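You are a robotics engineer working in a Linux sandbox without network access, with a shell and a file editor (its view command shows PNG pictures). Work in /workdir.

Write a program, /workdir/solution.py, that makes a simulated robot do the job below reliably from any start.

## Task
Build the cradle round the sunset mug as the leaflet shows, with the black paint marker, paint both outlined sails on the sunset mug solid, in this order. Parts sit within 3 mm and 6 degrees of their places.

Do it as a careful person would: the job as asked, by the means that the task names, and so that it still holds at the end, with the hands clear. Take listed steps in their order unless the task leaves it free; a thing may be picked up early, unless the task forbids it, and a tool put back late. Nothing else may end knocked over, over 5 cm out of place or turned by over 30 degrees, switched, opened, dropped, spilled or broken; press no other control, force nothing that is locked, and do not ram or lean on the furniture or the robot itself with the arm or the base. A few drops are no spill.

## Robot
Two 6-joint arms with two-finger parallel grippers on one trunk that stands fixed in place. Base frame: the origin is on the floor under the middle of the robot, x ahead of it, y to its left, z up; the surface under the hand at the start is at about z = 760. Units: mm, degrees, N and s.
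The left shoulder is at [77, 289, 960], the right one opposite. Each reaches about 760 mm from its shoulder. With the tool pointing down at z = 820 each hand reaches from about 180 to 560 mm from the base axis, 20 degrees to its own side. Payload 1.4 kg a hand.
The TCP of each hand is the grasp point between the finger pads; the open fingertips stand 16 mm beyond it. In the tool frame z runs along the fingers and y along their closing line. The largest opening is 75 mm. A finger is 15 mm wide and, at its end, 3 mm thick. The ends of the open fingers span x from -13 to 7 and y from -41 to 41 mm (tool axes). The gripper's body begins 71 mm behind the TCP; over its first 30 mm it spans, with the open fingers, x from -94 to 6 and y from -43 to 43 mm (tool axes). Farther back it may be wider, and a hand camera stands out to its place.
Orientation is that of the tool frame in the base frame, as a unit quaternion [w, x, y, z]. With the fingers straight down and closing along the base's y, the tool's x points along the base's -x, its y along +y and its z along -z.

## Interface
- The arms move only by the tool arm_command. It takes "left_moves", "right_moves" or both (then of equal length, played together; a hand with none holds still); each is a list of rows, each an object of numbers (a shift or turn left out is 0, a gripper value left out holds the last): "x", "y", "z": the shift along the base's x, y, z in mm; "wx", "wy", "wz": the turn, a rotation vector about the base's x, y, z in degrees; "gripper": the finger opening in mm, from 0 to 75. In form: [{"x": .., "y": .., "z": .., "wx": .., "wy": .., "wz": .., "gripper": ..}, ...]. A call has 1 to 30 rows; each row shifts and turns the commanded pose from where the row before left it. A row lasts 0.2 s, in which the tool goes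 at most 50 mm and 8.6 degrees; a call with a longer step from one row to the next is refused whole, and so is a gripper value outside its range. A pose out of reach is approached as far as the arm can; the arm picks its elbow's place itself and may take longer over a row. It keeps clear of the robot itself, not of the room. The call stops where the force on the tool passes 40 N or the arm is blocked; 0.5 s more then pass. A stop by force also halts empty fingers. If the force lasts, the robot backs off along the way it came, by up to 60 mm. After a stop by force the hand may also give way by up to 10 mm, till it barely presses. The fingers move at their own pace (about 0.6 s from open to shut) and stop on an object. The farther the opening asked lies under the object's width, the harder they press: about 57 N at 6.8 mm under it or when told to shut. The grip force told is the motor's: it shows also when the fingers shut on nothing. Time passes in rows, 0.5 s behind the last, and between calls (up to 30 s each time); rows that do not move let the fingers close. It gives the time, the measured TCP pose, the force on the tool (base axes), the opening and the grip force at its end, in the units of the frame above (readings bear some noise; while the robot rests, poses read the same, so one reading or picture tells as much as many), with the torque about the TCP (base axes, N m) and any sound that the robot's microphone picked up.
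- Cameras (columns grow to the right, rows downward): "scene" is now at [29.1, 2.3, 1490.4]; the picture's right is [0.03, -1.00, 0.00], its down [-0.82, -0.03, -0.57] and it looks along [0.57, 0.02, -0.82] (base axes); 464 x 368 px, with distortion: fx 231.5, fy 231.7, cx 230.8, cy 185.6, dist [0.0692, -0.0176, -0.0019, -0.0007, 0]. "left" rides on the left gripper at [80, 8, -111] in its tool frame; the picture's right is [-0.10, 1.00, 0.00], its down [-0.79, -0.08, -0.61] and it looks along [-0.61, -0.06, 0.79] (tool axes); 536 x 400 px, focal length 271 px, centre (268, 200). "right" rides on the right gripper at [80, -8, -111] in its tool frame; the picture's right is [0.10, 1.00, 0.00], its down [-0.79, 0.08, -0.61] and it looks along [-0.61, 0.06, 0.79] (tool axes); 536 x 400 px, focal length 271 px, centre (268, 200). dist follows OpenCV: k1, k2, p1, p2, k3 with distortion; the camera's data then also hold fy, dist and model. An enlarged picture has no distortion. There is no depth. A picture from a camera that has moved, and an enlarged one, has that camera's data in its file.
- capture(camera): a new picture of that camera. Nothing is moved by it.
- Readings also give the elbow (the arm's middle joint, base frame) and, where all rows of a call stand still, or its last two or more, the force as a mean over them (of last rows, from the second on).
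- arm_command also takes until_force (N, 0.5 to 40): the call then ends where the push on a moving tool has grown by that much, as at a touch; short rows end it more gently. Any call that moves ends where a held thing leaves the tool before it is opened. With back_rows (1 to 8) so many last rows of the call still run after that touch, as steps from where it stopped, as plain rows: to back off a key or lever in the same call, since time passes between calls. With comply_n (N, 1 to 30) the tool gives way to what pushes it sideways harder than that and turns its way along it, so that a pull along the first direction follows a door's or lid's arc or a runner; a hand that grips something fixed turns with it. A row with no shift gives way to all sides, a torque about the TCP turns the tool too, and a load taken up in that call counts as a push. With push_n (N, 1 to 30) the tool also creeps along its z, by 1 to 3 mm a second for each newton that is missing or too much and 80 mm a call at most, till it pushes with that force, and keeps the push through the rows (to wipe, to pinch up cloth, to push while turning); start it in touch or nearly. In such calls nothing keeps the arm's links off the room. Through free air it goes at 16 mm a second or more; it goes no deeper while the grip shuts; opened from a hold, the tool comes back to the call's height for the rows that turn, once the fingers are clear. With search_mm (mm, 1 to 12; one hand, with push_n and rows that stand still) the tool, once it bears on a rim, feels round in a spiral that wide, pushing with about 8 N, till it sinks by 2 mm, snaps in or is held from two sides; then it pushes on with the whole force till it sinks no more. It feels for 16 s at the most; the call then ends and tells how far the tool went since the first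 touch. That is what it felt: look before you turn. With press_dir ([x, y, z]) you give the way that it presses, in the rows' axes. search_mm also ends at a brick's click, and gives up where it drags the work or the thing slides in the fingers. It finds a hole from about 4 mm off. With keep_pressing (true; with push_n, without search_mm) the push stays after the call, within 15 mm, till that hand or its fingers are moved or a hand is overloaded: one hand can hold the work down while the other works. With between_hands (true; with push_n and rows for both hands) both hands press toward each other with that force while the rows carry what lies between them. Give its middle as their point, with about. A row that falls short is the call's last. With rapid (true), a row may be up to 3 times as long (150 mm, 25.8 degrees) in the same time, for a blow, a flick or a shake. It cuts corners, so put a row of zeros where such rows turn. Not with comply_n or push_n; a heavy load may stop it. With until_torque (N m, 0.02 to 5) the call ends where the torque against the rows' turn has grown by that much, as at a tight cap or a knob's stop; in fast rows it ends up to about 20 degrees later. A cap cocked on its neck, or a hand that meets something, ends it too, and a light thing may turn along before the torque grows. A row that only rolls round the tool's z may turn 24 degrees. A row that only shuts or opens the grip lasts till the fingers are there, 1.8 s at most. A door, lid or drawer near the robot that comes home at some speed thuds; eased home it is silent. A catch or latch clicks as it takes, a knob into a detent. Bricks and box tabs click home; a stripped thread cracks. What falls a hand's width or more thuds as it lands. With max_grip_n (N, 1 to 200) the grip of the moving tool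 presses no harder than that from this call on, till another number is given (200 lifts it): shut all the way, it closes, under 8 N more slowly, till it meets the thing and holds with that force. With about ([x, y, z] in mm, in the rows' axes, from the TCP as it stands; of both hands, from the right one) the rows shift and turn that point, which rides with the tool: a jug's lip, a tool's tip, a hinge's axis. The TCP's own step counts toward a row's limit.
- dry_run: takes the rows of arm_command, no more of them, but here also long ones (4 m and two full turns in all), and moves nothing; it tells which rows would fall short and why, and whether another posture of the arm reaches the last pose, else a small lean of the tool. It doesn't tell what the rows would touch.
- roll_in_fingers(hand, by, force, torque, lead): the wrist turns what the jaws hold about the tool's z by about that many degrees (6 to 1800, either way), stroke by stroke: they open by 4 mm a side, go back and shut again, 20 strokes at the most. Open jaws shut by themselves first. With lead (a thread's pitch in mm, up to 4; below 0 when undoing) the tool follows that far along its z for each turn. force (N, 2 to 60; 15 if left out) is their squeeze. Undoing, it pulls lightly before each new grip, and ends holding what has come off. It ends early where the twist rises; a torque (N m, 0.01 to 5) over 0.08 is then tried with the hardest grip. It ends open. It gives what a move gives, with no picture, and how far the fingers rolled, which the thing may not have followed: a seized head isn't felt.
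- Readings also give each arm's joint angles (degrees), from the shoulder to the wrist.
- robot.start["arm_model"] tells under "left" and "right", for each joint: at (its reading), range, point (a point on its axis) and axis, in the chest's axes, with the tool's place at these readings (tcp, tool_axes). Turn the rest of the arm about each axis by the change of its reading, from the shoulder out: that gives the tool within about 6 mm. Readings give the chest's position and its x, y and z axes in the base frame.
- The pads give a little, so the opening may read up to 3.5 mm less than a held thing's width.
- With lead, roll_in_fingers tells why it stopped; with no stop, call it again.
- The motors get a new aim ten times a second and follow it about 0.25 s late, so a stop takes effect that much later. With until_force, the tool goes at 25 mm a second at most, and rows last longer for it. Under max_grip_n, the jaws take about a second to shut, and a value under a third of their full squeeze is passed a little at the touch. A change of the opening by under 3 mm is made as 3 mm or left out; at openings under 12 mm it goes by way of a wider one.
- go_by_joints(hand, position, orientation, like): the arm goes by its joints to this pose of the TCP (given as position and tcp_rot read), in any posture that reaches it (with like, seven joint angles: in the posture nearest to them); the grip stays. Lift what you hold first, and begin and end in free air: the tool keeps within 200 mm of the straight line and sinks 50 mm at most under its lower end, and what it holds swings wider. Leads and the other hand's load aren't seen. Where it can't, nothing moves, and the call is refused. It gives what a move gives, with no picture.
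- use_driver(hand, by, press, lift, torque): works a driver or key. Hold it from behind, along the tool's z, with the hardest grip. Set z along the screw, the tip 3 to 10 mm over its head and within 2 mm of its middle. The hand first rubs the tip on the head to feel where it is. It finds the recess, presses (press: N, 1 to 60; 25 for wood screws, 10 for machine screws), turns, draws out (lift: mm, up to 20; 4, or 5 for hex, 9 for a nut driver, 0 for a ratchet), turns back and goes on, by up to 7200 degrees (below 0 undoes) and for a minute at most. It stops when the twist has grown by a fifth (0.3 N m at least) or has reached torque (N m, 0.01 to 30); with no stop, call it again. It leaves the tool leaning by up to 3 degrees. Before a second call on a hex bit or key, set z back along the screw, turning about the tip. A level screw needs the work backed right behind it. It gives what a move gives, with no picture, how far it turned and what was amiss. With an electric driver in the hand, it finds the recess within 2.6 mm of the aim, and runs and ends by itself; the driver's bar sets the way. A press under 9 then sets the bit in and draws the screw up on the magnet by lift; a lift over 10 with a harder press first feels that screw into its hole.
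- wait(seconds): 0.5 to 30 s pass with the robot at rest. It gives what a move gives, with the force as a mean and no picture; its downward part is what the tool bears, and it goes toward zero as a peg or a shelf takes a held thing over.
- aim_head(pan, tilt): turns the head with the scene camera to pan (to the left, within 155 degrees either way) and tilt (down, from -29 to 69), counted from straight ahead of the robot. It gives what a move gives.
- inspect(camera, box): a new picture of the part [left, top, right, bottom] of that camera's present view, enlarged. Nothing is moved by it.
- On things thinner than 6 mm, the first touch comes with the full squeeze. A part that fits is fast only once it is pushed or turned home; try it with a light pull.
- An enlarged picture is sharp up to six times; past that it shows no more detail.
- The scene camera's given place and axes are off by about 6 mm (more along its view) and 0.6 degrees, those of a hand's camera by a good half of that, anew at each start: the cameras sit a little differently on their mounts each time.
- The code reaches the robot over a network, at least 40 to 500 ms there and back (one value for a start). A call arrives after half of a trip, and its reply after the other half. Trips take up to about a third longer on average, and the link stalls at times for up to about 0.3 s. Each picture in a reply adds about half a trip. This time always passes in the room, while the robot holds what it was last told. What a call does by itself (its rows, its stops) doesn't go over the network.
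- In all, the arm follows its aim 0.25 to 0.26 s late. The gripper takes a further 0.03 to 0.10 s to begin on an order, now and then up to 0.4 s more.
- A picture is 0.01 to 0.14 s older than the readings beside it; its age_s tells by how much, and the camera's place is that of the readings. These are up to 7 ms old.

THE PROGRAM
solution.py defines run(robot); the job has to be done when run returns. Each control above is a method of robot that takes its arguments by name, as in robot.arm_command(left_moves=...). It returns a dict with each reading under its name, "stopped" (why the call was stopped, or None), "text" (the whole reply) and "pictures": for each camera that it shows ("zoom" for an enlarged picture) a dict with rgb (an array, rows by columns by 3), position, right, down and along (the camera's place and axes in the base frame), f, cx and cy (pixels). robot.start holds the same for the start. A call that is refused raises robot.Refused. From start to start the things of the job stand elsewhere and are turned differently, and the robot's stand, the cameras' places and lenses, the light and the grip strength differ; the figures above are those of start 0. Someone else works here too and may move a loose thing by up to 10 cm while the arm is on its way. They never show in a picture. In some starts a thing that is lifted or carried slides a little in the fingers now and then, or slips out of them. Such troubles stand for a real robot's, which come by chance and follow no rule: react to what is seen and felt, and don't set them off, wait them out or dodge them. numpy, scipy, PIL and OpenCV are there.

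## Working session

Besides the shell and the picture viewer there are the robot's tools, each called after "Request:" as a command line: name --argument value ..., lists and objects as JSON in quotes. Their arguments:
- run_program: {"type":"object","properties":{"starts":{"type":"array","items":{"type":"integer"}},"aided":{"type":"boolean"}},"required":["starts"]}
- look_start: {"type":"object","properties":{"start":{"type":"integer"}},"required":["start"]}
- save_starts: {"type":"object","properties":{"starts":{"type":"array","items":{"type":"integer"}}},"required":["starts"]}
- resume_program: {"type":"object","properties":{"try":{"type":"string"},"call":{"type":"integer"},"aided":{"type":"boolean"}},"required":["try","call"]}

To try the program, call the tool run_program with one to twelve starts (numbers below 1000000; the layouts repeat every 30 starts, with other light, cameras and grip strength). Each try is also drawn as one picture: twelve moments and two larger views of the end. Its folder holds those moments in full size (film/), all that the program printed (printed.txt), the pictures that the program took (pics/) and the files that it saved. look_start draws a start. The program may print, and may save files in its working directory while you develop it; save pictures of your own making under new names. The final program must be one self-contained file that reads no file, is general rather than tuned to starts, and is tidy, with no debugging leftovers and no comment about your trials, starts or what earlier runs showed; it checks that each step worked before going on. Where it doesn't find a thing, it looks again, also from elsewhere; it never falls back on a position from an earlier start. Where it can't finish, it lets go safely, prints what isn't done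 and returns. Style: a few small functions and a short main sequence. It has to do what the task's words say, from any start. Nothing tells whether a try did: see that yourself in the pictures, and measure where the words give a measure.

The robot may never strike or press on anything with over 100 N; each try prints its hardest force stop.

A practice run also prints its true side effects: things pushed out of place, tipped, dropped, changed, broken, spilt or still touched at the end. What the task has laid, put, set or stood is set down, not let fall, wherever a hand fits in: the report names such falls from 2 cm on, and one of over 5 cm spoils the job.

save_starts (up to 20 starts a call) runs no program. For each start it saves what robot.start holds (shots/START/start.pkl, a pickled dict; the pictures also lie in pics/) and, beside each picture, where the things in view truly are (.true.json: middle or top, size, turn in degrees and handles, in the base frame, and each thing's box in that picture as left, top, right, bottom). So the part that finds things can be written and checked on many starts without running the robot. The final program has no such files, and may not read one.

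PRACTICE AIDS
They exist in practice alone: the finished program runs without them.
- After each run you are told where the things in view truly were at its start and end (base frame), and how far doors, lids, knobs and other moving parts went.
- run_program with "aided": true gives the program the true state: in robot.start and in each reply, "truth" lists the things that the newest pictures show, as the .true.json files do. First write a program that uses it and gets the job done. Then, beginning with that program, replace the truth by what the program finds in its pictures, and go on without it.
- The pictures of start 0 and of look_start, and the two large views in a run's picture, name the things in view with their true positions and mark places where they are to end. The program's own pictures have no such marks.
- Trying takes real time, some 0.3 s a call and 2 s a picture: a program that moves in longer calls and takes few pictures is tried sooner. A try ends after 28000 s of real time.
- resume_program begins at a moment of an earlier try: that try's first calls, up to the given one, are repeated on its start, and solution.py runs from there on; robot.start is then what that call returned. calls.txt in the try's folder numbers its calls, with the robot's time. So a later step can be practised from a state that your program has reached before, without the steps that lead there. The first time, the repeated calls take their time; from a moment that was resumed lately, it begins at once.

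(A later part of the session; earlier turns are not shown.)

```bash
cd /workdir && ls -la src dev runs | head -150 && wc src/*.py
```

```text
dev:
total 308
drwxr-xr-x 3 agent agent  4096 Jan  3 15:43 .
drwxr-xr-x 8 agent agent  4096 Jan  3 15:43 ..
-rw-r--r-- 1 agent agent  2155 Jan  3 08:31 arm.py
-rwxr-xr-x 1 agent agent   298 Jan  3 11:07 c
drwxr-xr-x 2 agent agent  4096 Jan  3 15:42 cache
-rw-r--r-- 1 agent agent  1442 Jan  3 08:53 e1.py
-rw-r--r-- 1 agent agent  1434 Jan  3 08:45 e_mug.py
-rw-r--r-- 1 agent agent  1570 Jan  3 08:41 e_paint.py
-rw-r--r-- 1 agent agent   602 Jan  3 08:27 e_survey.py
-rw-r--r-- 1 agent agent   905 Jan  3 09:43 ed.py
-rw-r--r-- 1 agent agent  1508 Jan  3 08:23 ex.py
-rw-r--r-- 1 agent agent  2227 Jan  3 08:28 ex2.py
-rw-r--r-- 1 agent agent  6457 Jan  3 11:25 hook.py
-rw-r--r-- 1 agent agent  2406 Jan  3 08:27 kin.py
-rwxr-xr-x 1 agent agent   181 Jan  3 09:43 l
-rw-r--r-- 1 agent agent   276 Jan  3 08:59 load.py
-rwxr-xr-x 1 agent agent   654 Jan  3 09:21 mk.py
-rw-r--r-- 1 agent agent  1622 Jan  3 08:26 models.py
-rw-r--r-- 1 agent agent   868 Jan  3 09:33 mont.py
-rw-r--r-- 1 agent agent  1790 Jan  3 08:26 shapefit.py
-rw-r--r-- 1 agent agent 38339 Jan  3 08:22 sys1.pkl
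-rw-r--r-- 1 agent agent   426 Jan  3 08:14 t1.py
-rw-r--r-- 1 agent agent   470 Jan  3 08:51 t10.py
-rw-r--r-- 1 agent agent   568 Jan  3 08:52 t11.py
-rw-r--r-- 1 agent agent  1413 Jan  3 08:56 t12.py
-rw-r--r-- 1 agent agent   607 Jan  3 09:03 t13.py
-rw-r--r-- 1 agent agent   376 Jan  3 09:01 t14.py
-rw-r--r-- 1 agent agent   642 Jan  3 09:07 t15.py
-rw-r--r-- 1 agent agent   840 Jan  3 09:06 t16.py
-rw-r--r-- 1 agent agent  1801 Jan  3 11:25 t17.py
-rw-r--r-- 1 agent agent   645 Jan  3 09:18 t18.py
-rw-r--r-- 1 agent agent  2315 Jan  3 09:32 t19.py
-rw-r--r-- 1 agent agent   267 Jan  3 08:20 t2.py
-rw-r--r-- 1 agent agent   735 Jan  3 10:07 t20.py
-rw-r--r-- 1 agent agent   480 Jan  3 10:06 t21.py
-rw-r--r-- 1 agent agent  2246 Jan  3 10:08 t22.py
-rw-r--r-- 1 agent agent  2275 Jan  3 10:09 t23.py
-rw-r--r-- 1 agent agent  1137 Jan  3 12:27 t24.py
-rw-r--r-- 1 agent agent   709 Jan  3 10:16 t25.py
-rw-r--r-- 1 agent agent   761 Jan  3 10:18 t26.py
-rw-r--r-- 1 agent agent   859 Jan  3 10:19 t27.py
-rw-r--r-- 1 agent agent   754 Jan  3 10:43 t28.py
-rw-r--r-- 1 agent agent  1048 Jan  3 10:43 t29.py
-rw-r--r-- 1 agent agent   698 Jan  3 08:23 t3.py
-rw-r--r-- 1 agent agent   567 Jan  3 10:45 t30.py
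-rw-r--r-- 1 agent agent   969 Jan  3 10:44 t31.py
-rw-r--r-- 1 agent agent   616 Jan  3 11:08 t32.py
-rw-r--r-- 1 agent agent   712 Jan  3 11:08 t33.py
-rw-r--r-- 1 agent agent   575 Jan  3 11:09 t34.py
-rw-r--r-- 1 agent agent   770 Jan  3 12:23 t35.py
-rw-r--r-- 1 agent agent   799 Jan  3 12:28 t36.py
-rw-r--r-- 1 agent agent  1304 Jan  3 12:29 t37.py
-rw-r--r-- 1 agent agent   587 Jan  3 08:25 t4.py
-rw-r--r-- 1 agent agent  1691 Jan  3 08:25 t5.py
-rw-r--r-- 1 agent agent  1957 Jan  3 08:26 t6.py
-rw-r--r-- 1 agent agent   512 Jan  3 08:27 t7.py
-rw-r--r-- 1 agent agent   357 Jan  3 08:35 t8.py
-rw-r--r-- 1 agent agent   455 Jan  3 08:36 t9.py
-rwxr-xr-x 1 agent agent   580 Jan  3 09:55 v
-rw-r--r-- 1 agent agent  6460 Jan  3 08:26 vis.py
-rw-r--r-- 1 agent agent  3621 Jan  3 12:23 viz.py
-rw-r--r-- 1 agent agent   861 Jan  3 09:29 x_cal.py
-rw-r--r-- 1 agent agent  1083 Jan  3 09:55 x_mug.py
-rw-r--r-- 1 agent agent  2161 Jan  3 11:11 x_mug2.py
-rw-r--r-- 1 agent agent   568 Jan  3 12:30 x_paint.py
-rw-r--r-- 1 agent agent   497 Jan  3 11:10 x_short.py

runs:
total 324
drwxr-xr-x 57 agent agent  4096 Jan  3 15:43 .
drwxr-xr-x  8 agent agent  4096 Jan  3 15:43 ..
drwxr-xr-x  3 agent agent  4096 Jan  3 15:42 002_start1
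drwxr-xr-x  3 agent agent  4096 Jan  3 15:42 004_start1
drwxr-xr-x  2 agent agent  4096 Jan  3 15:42 005_start0
drwxr-xr-x  2 agent agent  4096 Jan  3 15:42 006_start0
drwxr-xr-x  2 agent agent  4096 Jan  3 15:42 007_start0
drwxr-xr-x  2 agent agent  4096 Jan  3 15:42 008_start1
drwxr-xr-x  2 agent agent  4096 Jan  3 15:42 009_start1
drwxr-xr-x  2 agent agent  4096 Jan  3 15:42 010_start0
drwxr-xr-x  2 agent agent  4096 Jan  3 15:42 011_start0
drwxr-xr-x  2 agent agent  4096 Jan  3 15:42 012_start5
drwxr-xr-x  2 agent agent  4096 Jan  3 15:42 013_start0
drwxr-xr-x  2 agent agent  4096 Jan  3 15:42 014_start0
drwxr-xr-x  2 agent agent  4096 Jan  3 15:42 015_start0
drwxr-xr-x  2 agent agent  4096 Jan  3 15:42 016_start0
drwxr-xr-x  2 agent agent  4096 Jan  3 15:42 017_start0
drwxr-xr-x  2 agent agent  4096 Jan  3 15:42 018_start0
drwxr-xr-x  2 agent agent  4096 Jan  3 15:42 018_start1
drwxr-xr-x  2 agent agent  4096 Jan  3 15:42 018_start2
drwxr-xr-x  2 agent agent  4096 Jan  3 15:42 018_start20
drwxr-xr-x  2 agent agent  4096 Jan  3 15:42 018_start23
drwxr-xr-x  2 agent agent  4096 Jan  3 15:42 018_start29
drwxr-xr-x  2 agent agent  4096 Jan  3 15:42 018_start3
drwxr-xr-x  2 agent agent  4096 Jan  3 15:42 018_start4
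drwxr-xr-x  2 agent agent  4096 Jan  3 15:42 018_start5
drwxr-xr-x  2 agent agent  4096 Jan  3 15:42 018_start6
drwxr-xr-x  2 agent agent  4096 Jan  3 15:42 018_start7
drwxr-xr-x  2 agent agent  4096 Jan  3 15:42 018_start9
drwxr-xr-x  2 agent agent  4096 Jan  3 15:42 019_start5
drwxr-xr-x  2 agent agent  4096 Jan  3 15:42 020_start0
drwxr-xr-x  2 agent agent  4096 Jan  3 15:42 021_start0
drwxr-xr-x  2 agent agent  4096 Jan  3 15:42 022_start0
drwxr-xr-x  2 agent agent  4096 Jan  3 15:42 022_start3
drwxr-xr-x  2 agent agent  4096 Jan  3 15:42 022_start9
drwxr-xr-x  2 agent agent  4096 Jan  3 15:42 023_start0
drwxr-xr-x  2 agent agent  4096 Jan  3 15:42 024_start0
drwxr-xr-x  2 agent agent  4096 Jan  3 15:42 024_start1
drwxr-xr-x  2 agent agent  4096 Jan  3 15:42 025_start1
drwxr-xr-x  2 agent agent  4096 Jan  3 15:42 026_start0
drwxr-xr-x  2 agent agent 12288 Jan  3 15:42 026_start1
drwxr-xr-x  2 agent agent 12288 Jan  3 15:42 026_start3
drwxr-xr-x  2 agent agent 20480 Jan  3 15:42 026_start9
drwxr-xr-x  2 agent agent 12288 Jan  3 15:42 027_start0
drwxr-xr-x  2 agent agent  4096 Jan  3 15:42 027_start2
drwxr-xr-x  2 agent agent 12288 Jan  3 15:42 027_start5
drwxr-xr-x  2 agent agent 12288 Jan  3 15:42 027_start7
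drwxr-xr-x  2 agent agent  4096 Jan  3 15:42 028_start0
drwxr-xr-x  2 agent agent  4096 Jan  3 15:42 029_start0
drwxr-xr-x  2 agent agent  4096 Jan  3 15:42 029_start1
drwxr-xr-x  2 agent agent  4096 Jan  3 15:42 029_start3
drwxr-xr-x  2 agent agent  4096 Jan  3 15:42 029_start7
drwxr-xr-x  2 agent agent 12288 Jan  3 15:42 030_start0
drwxr-xr-x  2 agent agent 12288 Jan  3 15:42 030_start2
drwxr-xr-x  2 agent agent 12288 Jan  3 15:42 030_start5
drwxr-xr-x  2 agent agent 20480 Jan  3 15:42 030_start7
drwxr-xr-x  2 agent agent  4096 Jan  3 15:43 031_start7

src:
total 104
drwxr-xr-x 2 agent agent  4096 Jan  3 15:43 .
drwxr-xr-x 8 agent agent  4096 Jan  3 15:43 ..
-rw-r--r-- 1 agent agent  2180 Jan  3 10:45 s1_geom.py
-rw-r--r-- 1 agent agent 13027 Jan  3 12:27 s2_shapes.py
-rw-r--r-- 1 agent agent 11222 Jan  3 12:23 s3_vision.py
-rw-r--r-- 1 agent agent  9428 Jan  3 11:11 s4_arm.py
-rw-r--r-- 1 agent agent  8183 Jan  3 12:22 s5_bench.py
-rw-r--r-- 1 agent agent  9568 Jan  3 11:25 s6_plan.py
-rw-r--r-- 1 agent agent 17055 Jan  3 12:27 s7_skills.py
-rw-r--r-- 1 agent agent  7544 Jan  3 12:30 s8_paint.py
-rw-r--r-- 1 agent agent  1441 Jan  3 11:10 s9_main.py
   84   321  2180 src/s1_geom.py
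  238  1894 13027 src/s2_shapes.py
  209  1474 11222 src/s3_vision.py
  185  1155  9428 src/s4_arm.py
  145  1042  8183 src/s5_bench.py
  168  1176  9568 src/s6_plan.py
  355  2211 17055 src/s7_skills.py
  142   887  7544 src/s8_paint.py
   45   159  1441 src/s9_main.py
 1571 10319 79648 total
```

```bash
cd /workdir && cat src/s8_paint.py && cat dev/x_paint.py && cat src/s9_main.py
```

```text
# ---------------------------------------------------------------- painting

# The sails' outlines on the mug's print: along its axis, and round it toward the handle.
SAILS = [[(-20.8, -3), (-20.8, -10.2), (-18.8, -10), (-15.2, -9.3), (-10.4, -7.6), (-4.2, -3.7), (3.7, 1.3), (3.4, 1.8),
          (-4.5, -1.1), (-11.6, -2.7), (-18, -3.1)],
         [(-20.7, -.4), (-12.5, -.1), (-3, .8), (.5, 1), (.5, 1.7), (-5, 1.7), (-9, 1.9), (-13, 2.7), (-17, 4), (-20.7, 5.7)]]
CHART, CHART_SIZE, DOTS = np.array([-26, -15]), (260, 350), 10  # the print's unrolled part: corner, pixels, pixels a mm
NIB, NIB_RADIUS, PITCH = (0, 0, 61.2), .8, .75


def on_mug(pixels, lift=0.):
    u, w = np.moveaxis(np.asarray(pixels) / DOTS + CHART, -1, 0)
    return np.stack([(41 + lift) * np.sin(w / 41), (41 + lift) * np.cos(w / 41), u], -1)


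def sail_masks():
    return [cv2.fillPoly(np.zeros(CHART_SIZE, np.uint8), [np.int32((sail - CHART) * DOTS + .5)], 1) for sail in SAILS]


class Pen:
    """Moves the held marker's nib by three joints alone, so that the others' friction keeps them still.

    The first joint sweeps it along the mug, the elbow draws it nearer and the soft wrist rests it on the glaze."""

    def __init__(self, arm, bench):
        self.arm, self.bench, self.mug = arm, bench, bench.the(MUG)
        self.down, self.depth, self.slip = False, 0, np.zeros(2)
        arm.offset = arm.calibrated_offset
        travel(arm, bench, self.stance(25))
        sight(arm, bench, self.mug)
        gauge(arm, bench)
        travel(arm, bench, self.stance(7))
        arm.lean *= 0
        arm.press(arm.pose, np.zeros(3))
        self.command = solve_joints(arm.aim, arm.shoulder)
        self.sag = (self.command - solve_joints(arm.reading, arm.shoulder))[3]
        self.look()

    def stance(self, height):
        """The tool's pose with the nib over the sails, seen from the side, ahead of the wrist."""
        arm, point = self.arm, apply(self.mug.pose, on_mug((140, 90), height))
        nib = apply(arm.held.pose, NIB)
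        aside = turn("y", -np.degrees(np.arctan2(nib[0] + 44, nib[2] + 166.3))) @ shift(-nib)
        poses = np.array([pointing(point, arm.bearing(point), 33, roll) @ aside for roll in (DEV['roll'],)])
        return poses[arm.strain(poses).argmin()]

    def look(self):
        """Finds the mug and the marker in a new picture, and from them the nib."""
        arm, mug = self.arm, self.mug
        marker = Thing(MARKER, arm.pose @ arm.held.pose)
        self.view = arm.look(mug.corners, 4)
        held, pose = best_fit(MARKER, marker.pose, self.view, (1, .3, 1, .5, 2, .5), arm.hiders(), arm.pose, 15)
        share, self.seen = best_fit(MUG, mug.pose, self.view, (1, 1, 1, .05, .05, .05), self.bench.but(mug) + arm.hiders() + [marker], tries=3)
        if min(held, share) < .4:
            raise Setback("the marker or the mug is not seen where it should be")
        #D LOG('   look', held, share, 'mug', spot(self.seen) - spot(mug.pose), 'nib', apply(inv(arm.pose) @ pose, NIB))
        arm.held.pose = inv(arm.pose) @ pose
        arm.offset = arm.offset + spot(mug.pose) - spot(self.seen)
        nib = apply(arm.pose @ arm.held.pose, NIB)
        ray = unit(nib - spot(arm.pose @ arm.camera))
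        if self.down:
            self.depth = self.way_to_glaze(nib, ray)
        self.nib = nib + self.depth * ray
        self.moves = arm.jacobian(arm.joints(arm.pose), self.nib)[:3, [0, 2, 3]]
        #D _Dev.rec.append(dict(call=_Dev.calls, cam=self.view.pose, seen=self.seen, marker=pose, down=self.down, command=self.command.copy(), q=solve_joints(arm.reading, arm.shoulder), nib=apply(inv(mug.pose), self.nib), at=self.polar(self.nib), depth=self.depth))

    def way_to_glaze(self, point, direction):
        out = apply(inv(self.mug.pose), point) * (1, 1, 0)
        return (41 + NIB_RADIUS - norm(out)) / (direction @ self.mug.pose[:3, :3] @ unit(out))

    def polar(self, points):
        """How far round the shoulder, and how far from it."""
        x, y, _ = (points - self.arm.shoulder).T
        return np.stack([WORK_REACH * np.arctan2(y, x), np.hypot(x, y)], -1)

    def send(self, *changes):
        """Changes the three joints' commands, step by step."""
        arm, rows = self.arm, []
        for change in changes:
            count = int(abs(np.array(change)).max() / .45) + 1
            for _ in range(count):
                self.command[[0, 2, 3]] += np.array(change) / count
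                last, arm.aim = arm.aim, arm.chain(self.command)[0]
                rows += rows_between(last, arm.aim)
        arm.send(rows + [{"x": 0}])

    def wrist_for(self, change):
        """The change of the wrist's command that asks for this much more than it reads."""
        return solve_joints(self.arm.reading, self.arm.shoulder)[3] + self.sag + change - self.command[3]

    def take_up(self, joint, way):
        """Most of the play that a joint's command has to cross before the joint turns this way."""
        arm, turned = self.arm, way - self.arm.lean[joint] if way else 0
        arm.lean[joint] += turned
        return turned * .75 * (arm.friction[joint] + BACKLASH[joint])

    def move(self, goal):
        """Takes the nib, or the place where it would land, to these polar coordinates without passing them."""
        ways = None
        for _ in range(9):
            drop = self.way_to_glaze(self.nib, self.moves[:, 2])
            miss = goal - self.polar(self.nib + drop * self.moves[:, 2])
            ways = np.sign(miss) if ways is None or not self.down else ways
            #D LOG('  move', self.down, 'goal', goal, 'miss', miss, 'drop', drop, 'depth', self.depth, 'cmd-q', 10 * (self.command - solve_joints(self.arm.reading, self.arm.shoulder)))
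            miss *= (miss * ways > (.35, .2)) & (True, miss[1] < 0 or not self.down)
            if not miss.any():
                return
            out = unit((self.nib - self.arm.shoulder) * (1, 1, 0))
            step = miss[0] * np.cross(Z, out) + miss[1] * out
            step += Z * self.way_to_glaze(self.nib + drop * self.moves[:, 2] + step, Z)
            sweep, draw, wrist = np.linalg.solve(self.moves, step) * np.r_[miss != 0, 1]
            wrist = self.wrist_for(wrist + (DEV['press'] if self.down else drop - 1.8))
            self.send((self.take_up(0, np.sign(sweep)), self.take_up(2, np.sign(draw)), 0), (0, draw, wrist), (sweep, 0, 0))
            self.look()

    def lower(self):
        self.send((0, 0, self.wrist_for(self.way_to_glaze(self.nib, self.moves[:, 2]) + DEV['press'])))
        self.send((0, 0, self.wrist_for(DEV['press'])))
        self.down = True
        self.look()

    def lift(self):
        self.send((self.take_up(0, -self.arm.lean[0]), 0, 0), (0, 0, 0), (0, 0, self.wrist_for(-2.2)))
        self.down = False
        self.look()

    def hatch(self, mask):
        """Paints a patch of the chart in rows, from its far side."""
        places = self.polar(apply(self.mug.pose, on_mug(np.argwhere(mask)[:, ::-1] + self.slip, NIB_RADIUS)))
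        far, near = places[:, 1].max() - .1, places[:, 1].min() + .1
        for k, row in enumerate(np.linspace(far, near, int((far - near) / PITCH + 1.7))):
            span = places[abs(places[:, 1] - row) < .2, 0]
            start, end = (span.min(), span.max())[::-1 if k % 2 else 1]
            if not self.down:
                self.move((start, row + 1.5))
                self.move((start, row))
                self.lower()
            self.move((start, row))
            self.move((end, row))
        self.lift()


_Dev.rec = []
def experiment(robot):
    arms, bench = [Arm(robot, side) for side in SIDE], Bench(robot)
    arm = arms[1]
    if not arm.held:
        persist(arms, bench, (lambda a, b: take_marker(a, b, True),), 5)
        SNAP('m')
    try:
        pen = Pen(arm, bench)
        pen.move(pen.polar(apply(pen.mug.pose, on_mug((100, 90), NIB_RADIUS)))); pen.lower(); pen.lift()
        for m in sail_masks(): pen.hatch(cv2.erode(m, disc(2)))
        travel(arm, bench, pen.stance(25)); pen.look()
    finally: pickle.dump((_Dev.rec, arm.lens), open('rec.pkl', 'wb'))
# ---------------------------------------------------------------- the job

def clear_hands(arms, bench):
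    for arm in arms:
        if arm.held and arm.opening > 3:
            put_aside(arm, bench)
        elif arm.held or arm.squeeze > 5:
            let_go(arm)
        park(arm, bench)


def persist(arms, bench, stages, moves):
    """Looks at the table and makes a move in the first stage that is not done, till all are."""
    trouble = "it took too many moves"
    for _ in range(moves):
        try:
            clear_hands(arms, bench)
            bench.survey()
            if all(stage(arms, bench) for stage in stages):
                return
        except Setback as setback:
            trouble = setback
            print("Trying again:", setback)
    raise Setback(trouble)


def calibrate(arms, bench):
    for arm in arms:
        if not arm.zero.any():
            examine(arm, bench, in_sight(bench, BASE)[0])
            park(arm, bench)
    return True


def ready_marker(arms, bench):
    """Lays the marker out of the base's way, turned so that it can be taken nib first later."""
    if norm(spot(in_sight(bench, MARKER)[0].pose)[:2] - MARKER_PLACE) < 80:
        return True
    take_marker(arms, bench, False)


def run(robot):
    arms, bench = [Arm(robot, side) for side in SIDE], Bench(robot)
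    robot.aim_head(pan=0, tilt=60)
    persist(arms, bench, (calibrate, ready_marker, fetch_base, add_part), 40)
```

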